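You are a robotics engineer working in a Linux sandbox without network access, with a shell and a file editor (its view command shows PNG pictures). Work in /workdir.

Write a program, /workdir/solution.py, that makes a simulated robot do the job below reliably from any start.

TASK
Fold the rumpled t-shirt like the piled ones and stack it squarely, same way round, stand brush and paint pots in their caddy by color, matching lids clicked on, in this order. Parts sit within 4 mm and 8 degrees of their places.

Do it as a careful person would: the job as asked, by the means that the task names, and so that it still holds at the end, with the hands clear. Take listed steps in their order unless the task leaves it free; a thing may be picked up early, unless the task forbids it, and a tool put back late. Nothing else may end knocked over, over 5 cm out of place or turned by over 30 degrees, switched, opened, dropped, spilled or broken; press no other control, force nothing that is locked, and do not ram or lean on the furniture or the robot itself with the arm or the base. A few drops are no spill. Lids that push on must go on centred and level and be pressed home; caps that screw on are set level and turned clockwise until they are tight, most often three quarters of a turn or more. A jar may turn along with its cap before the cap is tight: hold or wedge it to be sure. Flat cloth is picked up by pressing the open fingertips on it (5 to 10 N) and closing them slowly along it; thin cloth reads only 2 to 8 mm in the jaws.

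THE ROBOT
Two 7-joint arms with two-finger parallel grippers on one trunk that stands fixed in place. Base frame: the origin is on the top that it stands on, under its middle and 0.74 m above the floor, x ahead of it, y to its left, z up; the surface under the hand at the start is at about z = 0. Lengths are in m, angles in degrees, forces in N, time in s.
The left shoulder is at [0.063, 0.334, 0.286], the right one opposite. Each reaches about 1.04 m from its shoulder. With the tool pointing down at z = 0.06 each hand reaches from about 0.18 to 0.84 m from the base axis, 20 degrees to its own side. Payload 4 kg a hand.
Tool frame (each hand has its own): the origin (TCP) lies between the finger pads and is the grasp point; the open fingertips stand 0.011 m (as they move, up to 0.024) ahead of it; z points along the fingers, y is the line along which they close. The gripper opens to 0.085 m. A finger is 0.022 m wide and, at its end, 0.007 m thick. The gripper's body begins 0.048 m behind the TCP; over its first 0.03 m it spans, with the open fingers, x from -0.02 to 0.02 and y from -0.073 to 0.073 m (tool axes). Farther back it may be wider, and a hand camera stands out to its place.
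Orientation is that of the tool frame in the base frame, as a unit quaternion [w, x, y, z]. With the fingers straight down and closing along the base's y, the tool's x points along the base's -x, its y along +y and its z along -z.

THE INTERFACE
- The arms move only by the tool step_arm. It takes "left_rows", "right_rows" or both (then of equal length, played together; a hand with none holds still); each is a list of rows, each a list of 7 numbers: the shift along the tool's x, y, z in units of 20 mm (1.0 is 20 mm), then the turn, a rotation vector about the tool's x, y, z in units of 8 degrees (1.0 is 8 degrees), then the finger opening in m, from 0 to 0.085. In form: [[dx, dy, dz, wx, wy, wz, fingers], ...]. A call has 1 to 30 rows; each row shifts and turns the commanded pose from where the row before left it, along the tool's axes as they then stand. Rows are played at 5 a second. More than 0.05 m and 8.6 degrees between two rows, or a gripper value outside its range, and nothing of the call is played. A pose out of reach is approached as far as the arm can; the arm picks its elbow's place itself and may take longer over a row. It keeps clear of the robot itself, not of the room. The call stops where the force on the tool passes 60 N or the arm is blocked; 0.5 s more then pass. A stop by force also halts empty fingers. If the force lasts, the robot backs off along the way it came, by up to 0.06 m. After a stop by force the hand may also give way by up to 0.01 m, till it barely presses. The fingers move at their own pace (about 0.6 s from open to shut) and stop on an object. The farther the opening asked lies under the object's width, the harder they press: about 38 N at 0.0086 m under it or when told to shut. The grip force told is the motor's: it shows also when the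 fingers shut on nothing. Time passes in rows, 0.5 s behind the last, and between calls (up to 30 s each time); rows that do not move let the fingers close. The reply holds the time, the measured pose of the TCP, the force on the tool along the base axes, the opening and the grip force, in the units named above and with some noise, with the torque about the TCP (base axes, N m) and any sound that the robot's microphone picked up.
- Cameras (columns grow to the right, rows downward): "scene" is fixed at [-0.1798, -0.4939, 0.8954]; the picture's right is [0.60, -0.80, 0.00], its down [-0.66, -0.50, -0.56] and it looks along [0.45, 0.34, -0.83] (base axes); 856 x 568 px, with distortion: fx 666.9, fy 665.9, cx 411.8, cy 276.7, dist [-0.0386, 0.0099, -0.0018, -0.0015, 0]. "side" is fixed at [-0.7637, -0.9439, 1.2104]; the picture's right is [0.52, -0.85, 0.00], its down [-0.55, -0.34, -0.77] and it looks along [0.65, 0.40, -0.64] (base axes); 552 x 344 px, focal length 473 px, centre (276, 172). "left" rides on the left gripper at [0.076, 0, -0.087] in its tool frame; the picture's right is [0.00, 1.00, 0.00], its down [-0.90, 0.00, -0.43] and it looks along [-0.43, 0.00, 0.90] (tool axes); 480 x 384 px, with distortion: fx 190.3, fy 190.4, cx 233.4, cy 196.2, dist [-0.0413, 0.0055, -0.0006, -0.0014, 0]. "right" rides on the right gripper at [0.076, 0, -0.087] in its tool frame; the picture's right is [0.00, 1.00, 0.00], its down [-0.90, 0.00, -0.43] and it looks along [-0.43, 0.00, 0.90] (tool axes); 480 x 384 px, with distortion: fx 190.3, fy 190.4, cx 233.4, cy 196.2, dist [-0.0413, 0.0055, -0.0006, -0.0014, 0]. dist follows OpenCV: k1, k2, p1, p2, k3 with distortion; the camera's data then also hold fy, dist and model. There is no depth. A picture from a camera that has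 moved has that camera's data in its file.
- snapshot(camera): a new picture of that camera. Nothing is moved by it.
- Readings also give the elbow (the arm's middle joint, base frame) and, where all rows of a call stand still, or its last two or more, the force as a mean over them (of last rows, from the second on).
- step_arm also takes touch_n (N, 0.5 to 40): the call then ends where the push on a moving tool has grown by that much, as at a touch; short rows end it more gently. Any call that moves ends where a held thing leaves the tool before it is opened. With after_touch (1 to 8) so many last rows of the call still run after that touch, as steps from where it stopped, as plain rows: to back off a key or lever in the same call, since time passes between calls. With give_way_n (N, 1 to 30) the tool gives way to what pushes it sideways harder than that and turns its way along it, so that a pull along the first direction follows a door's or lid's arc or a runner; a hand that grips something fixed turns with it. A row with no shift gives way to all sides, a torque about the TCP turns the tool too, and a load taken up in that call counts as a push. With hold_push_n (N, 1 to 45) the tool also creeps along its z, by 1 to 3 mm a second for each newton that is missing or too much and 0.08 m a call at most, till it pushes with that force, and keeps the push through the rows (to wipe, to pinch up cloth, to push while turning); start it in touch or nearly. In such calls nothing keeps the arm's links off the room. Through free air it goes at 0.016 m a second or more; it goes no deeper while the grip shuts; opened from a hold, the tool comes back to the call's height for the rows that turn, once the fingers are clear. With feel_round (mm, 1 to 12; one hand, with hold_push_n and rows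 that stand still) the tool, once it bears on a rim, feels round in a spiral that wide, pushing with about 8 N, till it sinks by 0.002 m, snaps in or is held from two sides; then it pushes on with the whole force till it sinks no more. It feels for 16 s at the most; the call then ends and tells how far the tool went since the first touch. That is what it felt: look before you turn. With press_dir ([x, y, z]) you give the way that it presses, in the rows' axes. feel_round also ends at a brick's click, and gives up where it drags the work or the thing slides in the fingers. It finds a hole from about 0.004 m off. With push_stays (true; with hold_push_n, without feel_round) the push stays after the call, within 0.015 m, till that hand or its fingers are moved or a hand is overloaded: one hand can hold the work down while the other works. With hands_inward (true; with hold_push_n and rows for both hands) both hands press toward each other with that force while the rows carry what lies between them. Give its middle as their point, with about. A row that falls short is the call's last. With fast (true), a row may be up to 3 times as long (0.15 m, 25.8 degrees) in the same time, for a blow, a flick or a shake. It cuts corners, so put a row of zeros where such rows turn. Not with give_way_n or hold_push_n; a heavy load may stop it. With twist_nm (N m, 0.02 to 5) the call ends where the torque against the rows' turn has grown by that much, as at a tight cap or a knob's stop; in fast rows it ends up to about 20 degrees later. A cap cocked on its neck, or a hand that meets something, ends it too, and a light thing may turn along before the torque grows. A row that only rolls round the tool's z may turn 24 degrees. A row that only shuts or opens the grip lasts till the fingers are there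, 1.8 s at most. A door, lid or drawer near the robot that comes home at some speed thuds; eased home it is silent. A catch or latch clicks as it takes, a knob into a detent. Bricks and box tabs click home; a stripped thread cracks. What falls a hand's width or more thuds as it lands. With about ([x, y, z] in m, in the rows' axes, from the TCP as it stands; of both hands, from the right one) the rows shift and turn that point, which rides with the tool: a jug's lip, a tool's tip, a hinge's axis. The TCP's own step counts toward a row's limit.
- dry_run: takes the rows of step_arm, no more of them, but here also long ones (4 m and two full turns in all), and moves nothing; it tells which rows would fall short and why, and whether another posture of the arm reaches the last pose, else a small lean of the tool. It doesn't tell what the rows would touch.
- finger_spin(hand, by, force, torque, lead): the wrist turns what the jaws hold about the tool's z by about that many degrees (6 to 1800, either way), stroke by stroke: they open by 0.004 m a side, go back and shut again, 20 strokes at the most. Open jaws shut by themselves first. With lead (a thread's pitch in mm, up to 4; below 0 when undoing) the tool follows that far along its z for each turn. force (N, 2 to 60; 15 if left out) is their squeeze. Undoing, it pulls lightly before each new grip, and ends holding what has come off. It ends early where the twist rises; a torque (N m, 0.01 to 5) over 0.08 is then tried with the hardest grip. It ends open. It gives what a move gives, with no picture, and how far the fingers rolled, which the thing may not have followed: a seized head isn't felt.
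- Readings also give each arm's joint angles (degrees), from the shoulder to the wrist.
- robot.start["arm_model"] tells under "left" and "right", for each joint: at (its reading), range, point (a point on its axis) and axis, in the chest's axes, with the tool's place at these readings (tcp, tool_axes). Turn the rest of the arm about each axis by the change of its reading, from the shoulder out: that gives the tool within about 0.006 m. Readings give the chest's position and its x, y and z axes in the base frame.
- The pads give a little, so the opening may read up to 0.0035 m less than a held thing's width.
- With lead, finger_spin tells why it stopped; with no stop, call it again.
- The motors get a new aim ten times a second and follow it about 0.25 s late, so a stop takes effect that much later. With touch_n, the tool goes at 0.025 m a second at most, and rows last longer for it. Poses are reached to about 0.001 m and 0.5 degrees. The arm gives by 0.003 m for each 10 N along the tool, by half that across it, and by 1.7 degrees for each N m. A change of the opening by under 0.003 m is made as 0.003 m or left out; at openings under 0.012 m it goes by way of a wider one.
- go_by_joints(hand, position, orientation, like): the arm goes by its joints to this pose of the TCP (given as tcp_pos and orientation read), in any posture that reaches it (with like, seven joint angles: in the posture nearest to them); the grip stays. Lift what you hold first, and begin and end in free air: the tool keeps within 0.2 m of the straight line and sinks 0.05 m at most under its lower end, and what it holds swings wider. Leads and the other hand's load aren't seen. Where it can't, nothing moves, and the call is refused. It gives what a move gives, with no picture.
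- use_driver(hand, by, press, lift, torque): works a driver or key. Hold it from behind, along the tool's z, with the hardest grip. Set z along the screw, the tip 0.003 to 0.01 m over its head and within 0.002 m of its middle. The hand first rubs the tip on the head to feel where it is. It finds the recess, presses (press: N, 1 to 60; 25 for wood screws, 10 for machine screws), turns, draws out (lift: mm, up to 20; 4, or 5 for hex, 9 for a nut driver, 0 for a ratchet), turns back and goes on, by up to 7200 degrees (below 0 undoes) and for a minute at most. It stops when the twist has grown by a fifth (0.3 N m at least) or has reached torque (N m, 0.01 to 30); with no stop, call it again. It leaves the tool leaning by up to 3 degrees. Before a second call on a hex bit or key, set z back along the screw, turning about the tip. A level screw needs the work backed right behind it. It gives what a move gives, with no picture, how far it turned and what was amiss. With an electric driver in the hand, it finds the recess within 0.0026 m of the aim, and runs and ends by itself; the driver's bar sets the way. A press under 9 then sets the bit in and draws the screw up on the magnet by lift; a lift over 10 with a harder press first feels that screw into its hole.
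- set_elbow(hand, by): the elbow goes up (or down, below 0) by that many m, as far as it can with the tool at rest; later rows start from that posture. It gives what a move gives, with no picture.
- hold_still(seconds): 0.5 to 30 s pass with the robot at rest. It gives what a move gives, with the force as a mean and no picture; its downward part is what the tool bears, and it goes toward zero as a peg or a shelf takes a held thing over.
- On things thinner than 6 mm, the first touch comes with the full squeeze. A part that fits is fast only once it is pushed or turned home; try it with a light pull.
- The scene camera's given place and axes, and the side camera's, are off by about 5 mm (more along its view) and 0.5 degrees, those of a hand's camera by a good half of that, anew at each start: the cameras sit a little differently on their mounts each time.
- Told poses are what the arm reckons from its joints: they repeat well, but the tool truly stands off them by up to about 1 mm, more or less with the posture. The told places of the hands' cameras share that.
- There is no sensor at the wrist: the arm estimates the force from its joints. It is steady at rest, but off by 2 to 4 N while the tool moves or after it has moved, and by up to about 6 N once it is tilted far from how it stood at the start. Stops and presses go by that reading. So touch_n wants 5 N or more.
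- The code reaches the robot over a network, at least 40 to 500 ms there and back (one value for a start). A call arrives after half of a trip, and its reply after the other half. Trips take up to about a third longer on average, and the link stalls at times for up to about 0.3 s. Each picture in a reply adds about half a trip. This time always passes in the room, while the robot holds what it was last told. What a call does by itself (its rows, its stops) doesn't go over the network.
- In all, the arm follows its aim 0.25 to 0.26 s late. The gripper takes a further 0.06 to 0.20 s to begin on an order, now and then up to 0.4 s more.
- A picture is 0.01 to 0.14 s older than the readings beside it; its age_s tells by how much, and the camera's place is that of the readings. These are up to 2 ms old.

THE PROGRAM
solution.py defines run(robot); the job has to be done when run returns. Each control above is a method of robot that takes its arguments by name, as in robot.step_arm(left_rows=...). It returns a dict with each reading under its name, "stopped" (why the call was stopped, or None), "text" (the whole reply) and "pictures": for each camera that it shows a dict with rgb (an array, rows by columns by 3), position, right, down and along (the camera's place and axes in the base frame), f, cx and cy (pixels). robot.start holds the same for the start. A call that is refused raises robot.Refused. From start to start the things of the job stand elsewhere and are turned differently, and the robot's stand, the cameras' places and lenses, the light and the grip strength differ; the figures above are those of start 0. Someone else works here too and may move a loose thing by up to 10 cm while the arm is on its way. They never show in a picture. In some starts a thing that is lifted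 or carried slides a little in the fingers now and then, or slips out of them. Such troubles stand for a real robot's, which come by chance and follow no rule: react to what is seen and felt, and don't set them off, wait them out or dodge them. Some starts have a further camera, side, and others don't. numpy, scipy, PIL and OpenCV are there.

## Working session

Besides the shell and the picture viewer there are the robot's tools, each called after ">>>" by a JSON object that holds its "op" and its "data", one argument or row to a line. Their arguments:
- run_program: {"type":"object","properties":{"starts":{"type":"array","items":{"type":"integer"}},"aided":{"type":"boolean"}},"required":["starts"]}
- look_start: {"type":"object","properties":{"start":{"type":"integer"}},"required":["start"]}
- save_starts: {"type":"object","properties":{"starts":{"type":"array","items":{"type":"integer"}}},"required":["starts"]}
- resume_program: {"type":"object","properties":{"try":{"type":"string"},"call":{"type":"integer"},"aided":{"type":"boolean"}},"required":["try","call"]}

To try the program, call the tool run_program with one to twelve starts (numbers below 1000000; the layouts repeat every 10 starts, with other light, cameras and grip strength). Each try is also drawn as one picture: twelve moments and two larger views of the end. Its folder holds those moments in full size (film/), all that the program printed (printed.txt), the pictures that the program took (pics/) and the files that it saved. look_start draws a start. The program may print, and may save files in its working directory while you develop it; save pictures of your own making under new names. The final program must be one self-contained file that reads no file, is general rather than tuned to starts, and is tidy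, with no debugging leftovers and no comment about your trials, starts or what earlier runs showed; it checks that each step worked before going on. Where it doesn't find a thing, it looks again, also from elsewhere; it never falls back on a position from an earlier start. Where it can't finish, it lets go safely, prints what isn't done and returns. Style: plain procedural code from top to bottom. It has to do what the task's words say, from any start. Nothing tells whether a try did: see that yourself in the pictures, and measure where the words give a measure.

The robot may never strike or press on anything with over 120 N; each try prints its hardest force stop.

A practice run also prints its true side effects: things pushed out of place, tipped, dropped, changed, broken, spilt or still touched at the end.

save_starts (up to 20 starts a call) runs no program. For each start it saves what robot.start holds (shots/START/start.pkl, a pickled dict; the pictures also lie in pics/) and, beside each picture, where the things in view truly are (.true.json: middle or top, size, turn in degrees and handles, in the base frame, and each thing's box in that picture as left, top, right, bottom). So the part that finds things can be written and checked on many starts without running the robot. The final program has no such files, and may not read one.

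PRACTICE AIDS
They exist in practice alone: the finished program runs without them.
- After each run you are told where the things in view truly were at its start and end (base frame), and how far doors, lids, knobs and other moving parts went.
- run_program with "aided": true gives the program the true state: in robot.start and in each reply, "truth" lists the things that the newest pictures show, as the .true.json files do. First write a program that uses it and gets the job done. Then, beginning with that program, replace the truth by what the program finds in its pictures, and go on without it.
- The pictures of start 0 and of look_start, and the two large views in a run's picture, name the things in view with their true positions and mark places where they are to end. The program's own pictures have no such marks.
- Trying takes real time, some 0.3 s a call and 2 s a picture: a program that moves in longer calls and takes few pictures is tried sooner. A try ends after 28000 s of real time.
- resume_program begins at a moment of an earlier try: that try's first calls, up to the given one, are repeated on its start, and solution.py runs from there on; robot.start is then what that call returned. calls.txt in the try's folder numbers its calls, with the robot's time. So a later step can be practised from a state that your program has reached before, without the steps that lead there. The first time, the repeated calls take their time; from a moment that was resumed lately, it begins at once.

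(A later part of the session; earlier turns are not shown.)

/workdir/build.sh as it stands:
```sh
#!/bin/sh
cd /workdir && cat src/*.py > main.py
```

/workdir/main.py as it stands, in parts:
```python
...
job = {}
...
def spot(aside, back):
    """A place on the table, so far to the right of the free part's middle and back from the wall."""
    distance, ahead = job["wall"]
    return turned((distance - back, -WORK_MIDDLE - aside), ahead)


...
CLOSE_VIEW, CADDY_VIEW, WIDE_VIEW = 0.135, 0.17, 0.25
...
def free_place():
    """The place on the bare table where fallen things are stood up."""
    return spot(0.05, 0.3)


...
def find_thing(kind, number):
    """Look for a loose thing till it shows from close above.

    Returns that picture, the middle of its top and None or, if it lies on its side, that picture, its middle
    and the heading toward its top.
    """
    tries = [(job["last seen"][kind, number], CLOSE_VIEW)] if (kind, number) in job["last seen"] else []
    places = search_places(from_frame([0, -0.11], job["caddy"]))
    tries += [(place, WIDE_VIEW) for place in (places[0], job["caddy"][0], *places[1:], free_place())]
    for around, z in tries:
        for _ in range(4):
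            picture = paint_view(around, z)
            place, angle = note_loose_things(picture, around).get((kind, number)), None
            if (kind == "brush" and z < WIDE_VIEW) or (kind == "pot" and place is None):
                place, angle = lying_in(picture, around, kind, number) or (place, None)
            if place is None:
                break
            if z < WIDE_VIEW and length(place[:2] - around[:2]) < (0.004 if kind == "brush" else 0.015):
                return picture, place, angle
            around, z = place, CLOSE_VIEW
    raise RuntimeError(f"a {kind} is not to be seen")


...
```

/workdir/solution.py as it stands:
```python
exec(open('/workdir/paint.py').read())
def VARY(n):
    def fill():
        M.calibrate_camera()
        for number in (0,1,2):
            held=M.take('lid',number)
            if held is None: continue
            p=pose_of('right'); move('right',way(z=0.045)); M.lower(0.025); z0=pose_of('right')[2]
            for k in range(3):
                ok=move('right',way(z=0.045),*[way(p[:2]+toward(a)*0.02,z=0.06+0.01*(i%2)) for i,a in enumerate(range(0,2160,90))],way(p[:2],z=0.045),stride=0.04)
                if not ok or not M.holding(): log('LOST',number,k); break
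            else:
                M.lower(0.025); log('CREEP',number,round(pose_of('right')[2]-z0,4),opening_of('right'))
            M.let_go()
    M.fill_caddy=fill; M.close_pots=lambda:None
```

```bash
cd /workdir; cat src/b1_shirt_see.py src/b2_shirt_do.py
```

```text
# ---------------------------------------------------------------- seeing the shirt

CLOTH_PITCH = 0.0025
HEM_WIDTH, SHIRT_LENGTH = 0.29, 0.395
NEAREST_HANDS = 0.16


def wall_in(picture):
    """The table's edge at the wall ahead, as (distance, heading), or None."""
    places = np.stack(np.meshgrid(np.arange(0.34, 0.8, 0.002), np.arange(-0.5, 0.1, 0.01), indexing="ij"), -1)
    edges = []
    for angle in range(15, 76):
        light = np.log(sample(picture, at_height(turned(places, angle), 0)).mean(2) + 12)
        drop = np.nan_to_num(np.minimum(light[:-6] - light[6:], 0.4)).mean(1)
        edges.append((drop.max(), places[drop.argmax() + 3, 0, 0], angle))
    return max(edges)[1:] if max(edges)[0] > 0.09 else None


def pieces_in(picture, around, z):
    """The pieces of shirt cloth near a place.

    Each has the points that it covers at height z, those of its print, those that lie in the
    shade of a crease, and whether all of it is in view.
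    """
    points = grid(around, 0.4, CLOTH_PITCH)
    tints = tint(sample(picture, at_height(points, z)))
    unseen = ndimage.binary_dilation(np.isnan(tints[..., 0]), iterations=3, border_value=1)
    tints = np.nan_to_num(tints - np.nanmedian(tints, (0, 1)))
    purple = (tints[..., 1] > 0.25) & (tints[..., 0] > 0.08)
    orange = (tints[..., 0] > 0.4) & (tints[..., 1] < -0.25)
    creased = ndimage.median_filter(tints[..., 2], 11) - ndimage.uniform_filter(tints[..., 2], 2) > 0.05
    labels, count = ndimage.label(ndimage.binary_closing(ndimage.binary_opening(purple)))
    pieces = []
    for blob in (labels == k + 1 for k in range(count)):
        if blob.sum() * CLOTH_PITCH ** 2 > 0.002:
            hull = cv2.convexHull(cv2.findNonZero(blob.astype(np.uint8)))
            printed = ndimage.binary_dilation(cv2.fillConvexPoly(np.zeros(blob.shape), hull, 1), iterations=2) & orange
            whole = ndimage.binary_fill_holes(blob | ndimage.binary_closing(blob | printed, iterations=2))
            pieces.append({"points": points[whole], "print": points[printed & whole], "whole": not unseen[whole].any(),
                           "creases": points[creased & ndimage.binary_erosion(blob, iterations=3)]})
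    return pieces


def area(points):
    return len(points) * CLOTH_PITCH ** 2


def farthest(points, angle):
    """The point that lies farthest toward a heading."""
    along = points @ toward(angle)
    return points[along > along.max() - CLOTH_PITCH].mean(0)


def inside(points, tip, by):
    """The place that lies a little way into the cloth from a tip of it."""
    inward = points[length(points - tip) < 0.04].mean(0) - tip
    return tip + by * inward / length(inward)


def corners_of(points):
    """The outline's corners, sharpest first, each with its angle."""
    hull = cv2.convexHull(points.astype(np.float32))[:, 0].astype(float)
    angles = [360 * area(points[length(points - tip) < 0.035]) / (np.pi * 0.035 ** 2) for tip in hull]
    corners = []
    for angle, tip in sorted(zip(angles, hull), key=lambda corner: corner[0]):
        if all(length(tip - other) > 0.05 for other, _ in corners):
            corners.append((tip, angle))
    return corners


def farthest_tips(points):
    """The two corners that lie farthest apart."""
    tips = [tip for tip, _ in corners_of(points)]
    return max(itertools.combinations(tips, 2), key=lambda pair: length(pair[0] - pair[1]))


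def end_tips(points, angle):
    """The two outer corners of the end that lies toward a heading; sharp ones are preferred.

    If that end is pointed, they are its point and the corner farthest from it.
    """
    corners = corners_of(points)
    third = (farthest(points, angle) + 2 * farthest(points, angle + 180)) / 3
    at_end = [corner for corner in corners if (corner[0] - third) @ toward(angle) > 0] or corners
    left, point, right = (max(at_end, key=lambda corner: corner[0] @ toward(angle + side) - 0.0012 * max(corner[1], 80))[0]
                          for side in (50, 0, -50))
    if length(left - right) > NEAREST_HANDS:
        return [left, right]
    return [point, max((tip for tip, _ in corners), key=lambda tip: length(tip - point))]


def hem_of(points):
    """The end of the outline that is most like a flat hem: (likeness, heading into the shirt, its two corners)."""
    depth, ends = 0.1, []
    for angle in np.arange(0, 360, 1.5):
        along, across = turned(points, -angle).T
        along = along - np.partition(along, 40)[40]
        strip = across[along < depth]
        middle = np.median(strip)
        shared = area(strip[abs(strip - middle) < HEM_WIDTH / 2])
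        ends.append((shared / (area(strip) + HEM_WIDTH * depth - shared), angle))
    likeness, angle = max(ends)
    along = points @ toward(angle)
    strip = points[along < along.min() + depth]
    return likeness, angle, [farthest(strip, angle + 135), farthest(strip, angle - 135)]


def frame_of(points, angle, corners):
    """The flat shirt's own axes: the middle of its hem, and the heading from there to between its collar's tips."""
    along = points @ toward(angle)
    hem, top = np.mean(corners, 0), points[along > along.max() - 0.025]
    return hem, heading((farthest(top, angle + 12) + farthest(top, angle - 12)) / 2 - hem)


def in_frame(points, frame):
    return turned(points - frame[0], -frame[1])


def from_frame(points, frame):
    return frame[0] + turned(points, frame[1])


def tucked_under(points, frame):
    """How far the flat shirt's hem, a sleeve or its collar is turned under, beyond what does no harm."""
    along, across = in_frame(points, frame).T
    top_width = np.ptp(across[along > along.max() - 0.02])
    return max(0.345 - np.ptp(along), 0.165 - across.max(), 0.165 + across.min(), (top_width - 0.19) / 5)


def squared(points, near):
    """The middle of an oblong of cloth, and the heading of its sides that lies nearest to a given one."""
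    middle, _, angle = cv2.minAreaRect(points.astype(np.float32))
    return np.array(middle), wrap(angle, near, 90)


def size_of(piece, frame):
    return np.ptp(in_frame(piece["points"], frame), axis=0)


def frame_of_pile(pile):
    """The pile's middle and the heading toward its collar. The print is at the other end, on the top shirt's middle line."""
    frame = squared(pile["points"], heading(pile["points"].mean(0) - pile["print"].mean(0)))
    return from_frame([0, in_frame(pile["print"], frame)[:, 1].mean() / 2], frame), frame[1]


# ---------------------------------------------------------------- spreading the shirt

WORK_MIDDLE = 0.33
SLACK_SPAN = 0.41
SIDE = {"left": -1, "right": 1}
HANG_HEIGHT, CLEAR_HEIGHT, LAID_HEIGHT = 0.42, 0.12, 0.032


def spot(aside, back):
    """A place on the table, so far to the right of the free part's middle and back from the wall."""
    distance, ahead = job["wall"]
    return turned((distance - back, -WORK_MIDDLE - aside), ahead)


def aside_of(place):
    return (place - spot(0, 0)) @ toward(job["wall"][1] - 90)


def yaw_near(hand, point, wanted):
    """The yaw nearest to the wanted one that the wrist can take at a point."""
    out = bearing(hand, point)
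    return np.clip(wanted, out + 18, out + 342)


def find_wall():
    for place, yaw in (((0.38, 0.0), 135), ((0.36, 0.08), 90), ((0.42, 0.04), 45)):
        move("left", way(place, z=0.33, yaw=yaw))
        job["wall"] = wall_in(look("left"))
        if job["wall"] is not None:
            return
    raise RuntimeError("the table's far edge is not to be seen")


def park(hand):
    """A pose beside the free part of the table, out of the other arm's way."""
    place = spot(0.25, 0.4) if hand == "right" else spot(-0.35, 0.18)
    return way(place, z=0.3, yaw=bearing(hand, place) + 180, lean=(0, 0))


def cloth_view(around):
    low = {hand: way(z=CLEAR_HEIGHT) for hand in HANDS if pose_of(hand)[2] < CLEAR_HEIGHT - 0.01}
    view = view_pose("left", around, 0.4, job["wall"][1], 0.17)
    gap = view[:2] - SHOULDER["right"][:2]
    view[:2] += toward(heading(gap)) * max(0.21 - length(gap), 0)
    view[6] = OPEN
    if not play(*[low] * bool(low), {"left": view, "right": park("right")}):
        move("right", park("right"))
        move("left", view)
    picture = look("left")
    for hand in HANDS:
        raise_elbow(hand)
    return picture


def see_shirt(first=None):
    """Look for the shirt from above till all of it shows."""
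    ahead = job["wall"][1]
    for around in (spot(-0.02, 0.29) if first is None else first, spot(-0.1, 0.45), spot(0.05, 0.4), spot(-0.2, 0.25)):
        for _ in range(3):
            pieces = [piece for piece in pieces_in(cloth_view(around), around, 0.004)
                      if aside_of(piece["points"].mean(0)) > -0.41]
            if not pieces:
                break
            shirt = max(pieces, key=lambda piece: len(piece["points"]))
            if shirt["whole"]:
                return shirt
            around = (farthest(shirt["points"], ahead) + farthest(shirt["points"], ahead + 180)) / 2
            around -= toward(ahead - 90) * (aside_of(around) + 0.05)
    raise RuntimeError("the shirt is not to be seen")


def holds_cloth(hand):
    return job["opening"][hand] == 0 and opening_of(hand) > 0.001


def at_fingertips(point, yaw, lean, opening):
    """The pose that has the fingertips' lowest edge at a point."""
    axes = tool_axes(way(yaw=yaw, lean=lean))
    place = point + [0, 0, 0.011 * abs(axes[2, 0]) + opening / 2 * abs(axes[2, 1])] - axes[:, 2] * tip_ahead(opening)
    return way(place, yaw=yaw, lean=lean, opening=opening)


def pinch(places, yaws, opening=0.03, leans=None, ground=0.0):
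    """Press the open fingertips on the cloth and close them along it. Tells whether all hands hold it."""
    leans = {hand: reach_lean(hand, at_height(places[hand], ground + 0.025)) + (leans[hand] if leans else 0)
             for hand in places}

    def stage(hands, opening, z, **more):
        return dict({hand: at_fingertips(at_height(places[hand], ground + z), yaws[hand], leans[hand], opening)
                     for hand in hands}, **more)

    empty, approach = list(places), [0.09, 0.015]
    for depth in (0.001, 0.0025):
        if not empty or not play(*[stage(empty, opening, z) for z in approach]):
            break
        play(stage(empty, opening, -depth, stride=0.007), stage(empty, 0, -depth))
        empty, approach = [hand for hand in places if not holds_cloth(hand)], [0.02] * 3
    return not empty


def release(hands, brushing=(), onward=(0, 0)):
    """Open the fingers and lift the hands. An edge that was turned over curls back unless it is brushed onward."""
    now = {hand: pose_of(hand) for hand in hands}
    play(*[{hand: way(opening=0.03) for hand in hands}] * 2, {hand: way(z=now[hand][2] + 0.004) for hand in hands},
         dict({hand: way(now[hand][:2] + onward) for hand in brushing}, stride=0.012),
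         {hand: way(z=max(now[hand][2] + 0.06, CLEAR_HEIGHT)) for hand in hands})


def hang_and_lay(places, outward, stretch=False, brushing=()):
    """Lift the shirt by two places, let it hang free and draw it out over the table.

    Outward is toward the wall, else it goes toward the robot. Tells whether that worked.
    """
    ahead = job["wall"][1]
    places = dict(zip(HANDS, sorted(places, key=lambda place: -place @ toward(ahead + 70))))
    line = places["right"] - places["left"]
    yaws = {hand: yaw_near(hand, places[hand], wrap(heading(line) + 180, ahead + 90)) for hand in HANDS}

    def stage(span, back, z, **more):
        spots = {hand: at_height(spot(SIDE[hand] * span / 2, back), z) for hand in HANDS}
        return dict({hand: way(spots[hand], yaw=ahead + 90, lean=reach_lean(hand, spots[hand])) for hand in HANDS}, **more)

    span = min(length(line) - 0.002, SLACK_SPAN)
    if pinch(places, yaws) and play(stage(span, 0.29, HANG_HEIGHT)):
        for _ in range(2 * stretch):
            if span < SLACK_SPAN:
                taut = not play(stage(SLACK_SPAN, 0.29, HANG_HEIGHT, stride=0.005), touch_n=5.5)
                span = length((pose_of("left") - pose_of("right"))[:2]) - 0.02 if taut else SLACK_SPAN
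        drop = 0.3 if span > 0.36 else 0.375
        first, last = (0.115 + drop, 0.115) if outward else (0.08, 0.08 + drop)
        path = [(first, HANG_HEIGHT), (first, drop + 0.01), (last, LAID_HEIGHT)]
        if all(map(holds_cloth, HANDS)) and play(*[stage(span, back, z) for back, z in path]):
            release(HANDS, brushing, 0.035 * toward(ahead))
            return True
    lay_down()
    return False


def lay_down():
    """Let go of the cloth, but not from a height: what hangs is trailed across the table by one hand."""
    full = [hand for hand in HANDS if holds_cloth(hand) and pose_of(hand)[2] > CLEAR_HEIGHT][:1]
    others = [hand for hand in HANDS if hand not in full and job["opening"][hand] < OPEN]
    if others:
        release(others)
    for hand in full:
        other = HANDS[hand == "left"]
        go_to(other, park(other))
        place = at_height(spot(-0.03 - 0.1 * SIDE[hand], 0.28), HANG_HEIGHT)
        go_to(hand, way(place, yaw=yaw_near(hand, place, pose_of(hand)[3]), lean=reach_lean(hand, place)))
        move(hand, way(spot(0.2 * SIDE[hand] - 0.03, 0.28), z=LAID_HEIGHT, lean=(0, 0)))
        release([hand])


def go_to(hand, goal):
    """Go to a pose at height. To or from the pile the left arm goes by its joints, which keeps its elbow off the wall."""
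    now = pose_of(hand)
    if hand == "left" and min(now[0], goal[0]) < 0.02:
        angles = [bearing(hand, now), bearing(hand, goal)]
        for angle in angles if abs(angles[1] - angles[0]) > 30 else angles[1:]:
            pose = way(SHOULDER[hand][:2] + 0.22 * toward(angle), z=max(now[2], 0.28), yaw=angle + 90, lean=(0, 0))
            go_by_joints(hand, pose, [-angle, -10, 0, 122, 0, 68, 90])
    return move(hand, goal)


def hang_by_one(place, ground=0.0):
    """Lift the shirt by one place and trail it across the free part of the table."""
    yaw = bearing("left", place) + 90
    go_to("left", way(place, z=0.25, yaw=yaw, lean=reach_lean("left", at_height(place, 0.25))))
    hung = pinch({"left": place}, {"left": yaw}, ground=ground) and move("left", way(z=0.35))
    lay_down()
    return hung


def hang_by_tips(points, tips, outward):
    """Hang the shirt up by two tips, or by one where both hands have no room. Tells whether that worked."""
    places = [inside(points, tip, 0.012) for tip in tips]
    rightmost = max(places, key=aside_of)
    if length(places[0] - places[1]) < NEAREST_HANDS or aside_of(rightmost) < -0.23:
        return hang_by_one(rightmost)
    return hang_and_lay(places, outward, stretch=True)


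def spread_shirt():
    """Hang the shirt up and lay it down till it lies flat on its face, its hem toward the wall.

    The end that hangs free falls open, so it is the next to be held. Returns the shirt's own axes, and the shirt.
    """
    ahead = job["wall"][1]
    held, outward, misses, leeway = None, False, 0, 0.0
    for attempt in range(36):
        shirt = see_shirt()
        points = shirt["points"]
        likeness, angle, corners = hem_of(points)
        frame = frame_of(points, angle, corners)
        askew = abs(wrap(frame[1] - ahead - 180))
        has_hem = likeness > 0.9 and area(points) > 0.06
        is_open = held == "hem" and has_hem and askew < 12 and size_of(shirt, frame)[0] > 0.33
        if is_open and area(shirt["print"]) > 0.001:
            held, hung = "side", hang_and_lay(from_frame([[0.015, 0.13], [0.31, 0.13]], frame), True)
        elif is_open and tucked_under(points, frame) < leeway:
            return frame, shirt
        elif misses > 1:
            held, hung = None, hang_by_one(inside(points, farthest(points, ahead + 130 * misses), 0.015))
        elif has_hem and held != "hem":
            places = [inside(points, corner, 0.017) for corner in corners]
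            held, outward, hung = "hem", True, hang_and_lay(places, True, brushing=HANDS if askew > 45 else ())
        elif held and attempt % 9:
            tips = end_tips(points, ahead + 180 * outward)
            held, outward, hung = "end", not outward, hang_by_tips(points, tips, not outward)
        else:
            held, outward, hung = "tips", False, hang_by_tips(points, farthest_tips(points), False)
        held, misses, leeway = held if hung else None, 0 if hung else misses + 1, leeway + 0.004 * is_open
    raise RuntimeError("the shirt does not come to lie flat")


# ---------------------------------------------------------------- folding and stacking the shirt

FOLDED = np.array([0.197, 0.176])
PILE_TOP = 0.04
CREASE_SPAN, CARRY_HEIGHT = 0.12, 0.25
PAST_MAST = (-0.13, 0.105)


def fold_over(starts, ends, yaws, thickness, brushing, leans=None):
    """Pinch the cloth, carry it over in an arc and let go."""
    arc = []
    for angle in np.linspace(0, 180, 13)[1:]:
        arc.append({})
        for hand, start in starts.items():
            level, rise = toward(angle) * [-0.5, 0.36] + [0.5, 0]
            place = at_height(start + (ends[hand] - start) * level,
                              length(ends[hand] - start) * rise + thickness * angle / 180)
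            lean = reach_lean(hand, place + [0, 0, 0.025]) + (leans[hand] if leans else 0)
            arc[-1][hand] = at_fingertips(place, yaws[hand], lean, 0)
    folded = pinch(starts, yaws, leans=leans) and play(*arc)
    release(starts, brushing if folded else (), 0.032 * toward(heading(ends["left"] - starts["left"])))


def fold_side(frame, shirt, side):
    """Fold in all that lies beyond the folded width on one side. Returns the shirt as it then lies."""
    edge = FOLDED[1] / 2
    for _ in range(4):
        points = in_frame(shirt["points"], frame) * [1, side]
        body = points[(abs(points[:, 0] - 0.18) < 0.05) & (points[:, 1] > 0)]
        beyond = points[points[:, 1] > np.clip(area(body) / 0.1, edge, edge + 0.018) + 0.012]
        if area(beyond) < 0.0003:
            break
        tips = [farthest(beyond, 135), farthest(beyond[beyond[:, 0] > beyond[:, 0].mean()], 80)]
        if length(tips[0] - tips[1]) < 0.18:
            tips = [farthest(beyond, 90)]
        tips = [inside(points, tip, 0.014) for tip in tips]
        starts, ends = {}, {}
        for hand, (along, across) in zip(HANDS, tips):
            # The hem is folded a little narrower than the shoulders, so that it hides under them in the end.
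            inward = min(2 * edge + (0.008 if along < 0.15 else 0.016) - across, max(across - 0.074, 0.04))
            starts[hand], ends[hand] = from_frame([[along, across * side], [along, inward * side]], frame)
        yaw = wrap(frame[1], job["wall"][1], 180)
        fold_over(starts, ends, {"left": yaw, "right": yaw + 180}, 0.012, ["left"] if tips[0][0] < 0.15 else [])
        shirt = see_shirt(from_frame([SHIRT_LENGTH / 2, 0], frame))
    return shirt


def is_oblong(shirt, frame, size, tolerance):
    """Whether the shirt fills an oblong of about that length and width in its own axes."""
    extent = size_of(shirt, frame)
    return (abs(extent - size) < tolerance).all() and area(shirt["points"]) > 0.83 * extent.prod()


def fold_half(frame, shirt):
    """Fold the strip's hem up to just short of its collar. Returns the shirt as it then lies."""
    points = in_frame(shirt["points"], frame)
    crease = points[:, 0].max() - FOLDED[0]
    hem = points[points[:, 0] < points[:, 0].min() + 0.06, 1]
    rightward = wrap(frame[1], job["wall"][1], 180) - 90
    starts, ends = {}, {}
    for hand in HANDS:
        across = (hem.min() + hem.max()) / 2 + 0.06 * SIDE[hand] * toward(rightward) @ toward(frame[1] + 90)
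        along = points[np.argsort(abs(points[:, 1] - across))[:800], 0].min() + 0.013
        starts[hand] = from_frame([along, across], frame)
        ends[hand] = from_frame([2 * crease - along - 0.03, across], frame)
    fold_over(starts, ends, dict.fromkeys(HANDS, rightward + 180), 0.026, HANDS,
              {hand: -14 * SIDE[hand] * toward(rightward) for hand in HANDS})
    return see_shirt(from_frame([crease + FOLDED[0] / 2, 0], frame))


def pile_view(around, z):
    view = view_pose("left", around, 0.28, bearing("left", around) + 90, 0.26)
    view[6] = OPEN
    go_to("left", view)
    return pieces_in(look("left"), around, z)


def see_pile():
    """Look for the pile beside the left arm till all of it shows."""
    for around in np.array([[-0.13, 0.15], [-0.2, 0.1], [-0.16, 0.25]]):
        for _ in range(3):
            pieces = [piece for piece in pile_view(around, PILE_TOP - 0.008)
                      if area(piece["points"]) > 0.01 and len(piece["print"])]
            if not pieces:
                break
            pile = min(pieces, key=lambda piece: length(piece["points"].mean(0) - around))
            if pile["whole"] and length(pile["points"].mean(0) - around) < 0.04:
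                return pile
            around = pile["points"].mean(0)
    raise RuntimeError("the pile is not to be seen")


def on_crease(middle, angle, z, left_room=0.21):
    """Both hands' poses with the fingertips on the folded shirt's crease, its face toward a heading.

    The wrists lean apart, away from the left shoulder, and the right one stays in front of the mast.
    """
    shoulder, stage, apart = SHOULDER["left"][:2], {}, 0.08
    for hand in HANDS[::-1]:
        outward = toward(angle - 90) * SIDE[hand]
        tip = middle + outward * CREASE_SPAN / 2
        wrist = tip + outward * apart
        room = np.interp(length(tip - shoulder), [0.075, 0.11], [0.29, left_room if hand == "left" else 0.21])
        while length(wrist - shoulder) < room:
            wrist = wrist - toward(angle) * 0.005
        if hand == "right" and wrist[0] < 0.08:
            wrist = np.maximum(wrist, PAST_MAST)
        apart = max(apart, 0.14 - (wrist - tip) @ outward)
        lean = toward(heading(tip - wrist)) * np.degrees(np.arcsin(length(tip - wrist) / (WRIST_TO_TCP + tip_ahead(0))))
        stage[hand] = way(at_fingertips(at_height(tip, z), angle + (270 if hand == "right" else -84), lean, 0)[:6])
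    return stage


def pinch_crease(frame, shirt):
    """Take the folded shirt's crease in both hands and raise it about its collar end, till it hangs free."""
    points = in_frame(shirt["points"], frame)
    edge = points[points[:, 0] < points[:, 0].min() + 0.04, 1]
    across = (edge.min() + edge.max()) / 2
    ends = [points[abs(points[:, 1] - across - side * CREASE_SPAN / 2) < 0.015, 0].min() + 0.014 for side in (-1, 1)]
    middle = from_frame([np.mean(ends), across], frame)
    angle = wrap(frame[1] + 180 - np.degrees((ends[1] - ends[0]) / CREASE_SPAN))
    right = toward(angle - 90)
    arc = [on_crease(middle - toward(angle) * 0.14 * (1 - level), angle, 0.005 + 0.18 * rise)
           for level, rise in toward(np.arange(15, 91, 15))]
    return (pinch({hand: middle + right * SIDE[hand] * CREASE_SPAN / 2 for hand in HANDS},
                  {"left": angle - 84, "right": angle + 270}, 0.04, {hand: -14 * SIDE[hand] * right for hand in HANDS})
            and play(*arc, on_crease(middle - toward(angle) * 0.14, angle, CARRY_HEIGHT), stride=0.025))


def draw_onto_pile(pile_frame, folded_length):
    """Let the hanging shirt down beyond the pile's collar edge and draw it over that edge, face up.

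    Whether that works or not, the hands come back round the mast the way they went.
    """
    def over_pile(path):
        return [on_crease(from_frame([along, aside * np.clip(along / 0.1 + 0.5, 0, 1)], pile_frame), pile_frame[1], z, 0.28)
                for along, z in path]

    # Where the mast makes both hands lean to one side, they steer the shirt's lower end that way.
    leans = sum(pose[4:6] for pose in on_crease(from_frame([0.035, 0], pile_frame), pile_frame[1], 0.1).values())
    aside = 0.001 * max(leans @ toward(pile_frame[1] - 90) - 10, 0)
    base = in_frame(SHOULDER["left"][:2], pile_frame)
    first = np.clip(base[0] - np.sqrt(max(0.107 ** 2 - (abs(base[1]) - CREASE_SPAN / 2) ** 2, 0)), 0.114, 0.135)
    last, low = 0.032 - folded_length / 2, PILE_TOP + 0.012
    gap = [on_crease(np.array([0.13, 0.07]), 45, CARRY_HEIGHT),
           on_crease(np.array([0.02, 0.16]), (45 + pile_frame[1]) / 2, CARRY_HEIGHT)]
    draw = over_pile([(0.085, 0.19), (0.035, 0.165), (-0.005, 0.12)])
    laid = (play(*gap, *over_pile([(first, CARRY_HEIGHT)]), stride=0.025)
            and play(*over_pile([(first, 0.205)]), *draw, *over_pile([(-0.035, 0.075), (last, 0.065), (last, low)]),
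                     stride=0.018))
    if laid:
        brush = over_pile([(last, low + 0.012), (last - 0.032, low + 0.012), (last - 0.025, 0.12)])
        play(*[dict.fromkeys(HANDS, way(opening=0.035))] * 2, *brush[:2], dict(brush[2], stride=0.03), stride=0.012)
    reached = np.argmin([length((stage["right"] - pose_of("right"))[:3]) for stage in gap + draw])
    if not play(*(gap + draw)[reached::-1], stride=0.03) and pose_of("right")[0] < 0.05:
        raise RuntimeError("the right arm does not get back round the mast")
    return laid


def lies_well(pile):
    """Whether the shirt shows smooth on the pile, its print up and its edges near the pile's."""
    pile_frame = frame_of_pile(pile)
    move("right", park("right"))
    stack = max(pile_view(pile_frame[0], PILE_TOP + 0.018), key=lambda piece: len(piece["points"]))
    outline, creases = (in_frame(stack[part], pile_frame) for part in ("points", "creases"))
    return (0.7 < area(stack["print"]) / area(pile["print"]) < 1.6 and (abs(outline) < FOLDED / 2 + 0.021).all()
            and area(creases[creases[:, 0] < 0.03]) < 0.0004)


def fetch_back(pile):
    """Bring the shirt back to the free part of the table from the hand, from the pile or from beside it."""
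    full = [hand for hand in HANDS if holds_cloth(hand)]
    if full:
        play({hand: way(z=CARRY_HEIGHT) for hand in full})
    lay_down()
    if full:
        return
    move("right", park("right"))
    pile_frame = frame_of_pile(pile)
    for around in (pile_frame[0], SHOULDER["left"][:2] + 0.2 * toward(-80), spot(-0.13, 0.3)):
        points = np.concatenate([piece["points"] for piece in pile_view(around, 0.02)] + [np.zeros((0, 2))])
        loose = points[(abs(in_frame(points, pile_frame)) > FOLDED / 2 + 0.035).any(1)]
        if area(loose) > 0.003:
            return hang_by_one(loose[length(loose - loose.mean(0)).argmin()])
    hang_by_one(pile_frame[0], PILE_TOP)


def fold_shirt():
    find_wall()
    for attempt in range(5):
        frame, shirt = spread_shirt()
        for side in (1, -1):
            shirt = fold_side(frame, shirt, side)
        frame = squared(shirt["points"], frame[1])
        for _ in range(3):
            if is_oblong(shirt, frame, [SHIRT_LENGTH - 0.015, FOLDED[1]], [0.035, 0.022]):
                shirt = fold_half(frame, shirt)
        if not is_oblong(shirt, frame, FOLDED, 0.022):
            continue
        pile = see_pile()
        go_to("left", park("left"))
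        shirt = see_shirt(shirt["points"].mean(0))
        if pinch_crease(frame, shirt) and draw_onto_pile(frame_of_pile(pile), size_of(shirt, frame)[0]) and lies_well(pile):
            return
        if attempt < 4:
            fetch_back(pile)
    raise RuntimeError("the shirt does not come to lie neatly on the pile")
```

```bash
cd /workdir; python3 - <<'E'
p='src/d_paint_do.py'
s=open(p).read()
old='''    tries += [(place, WIDE_VIEW) for place in (places[0], job["caddy"][0], *places[1:], free_place())]
'''
new='''    on_table = [free_place(), spot(0.03, 0.45), spot(-0.17, 0.3), spot(0.17, 0.2)]
    tries += [(place, WIDE_VIEW) for place in (places[0], job["caddy"][0], *places[1:], *on_table)]
'''
assert old in s
open(p,'w').write(s.replace(old,new))
E
./build.sh; cp main.py solution.py; python3 -m pyflakes solution.py 2>/dev/null; python3 -c "import ast;ast.parse(open('solution.py').read())"; wc solution.py
```

```text
 1454  8401 67695 solution.py
```

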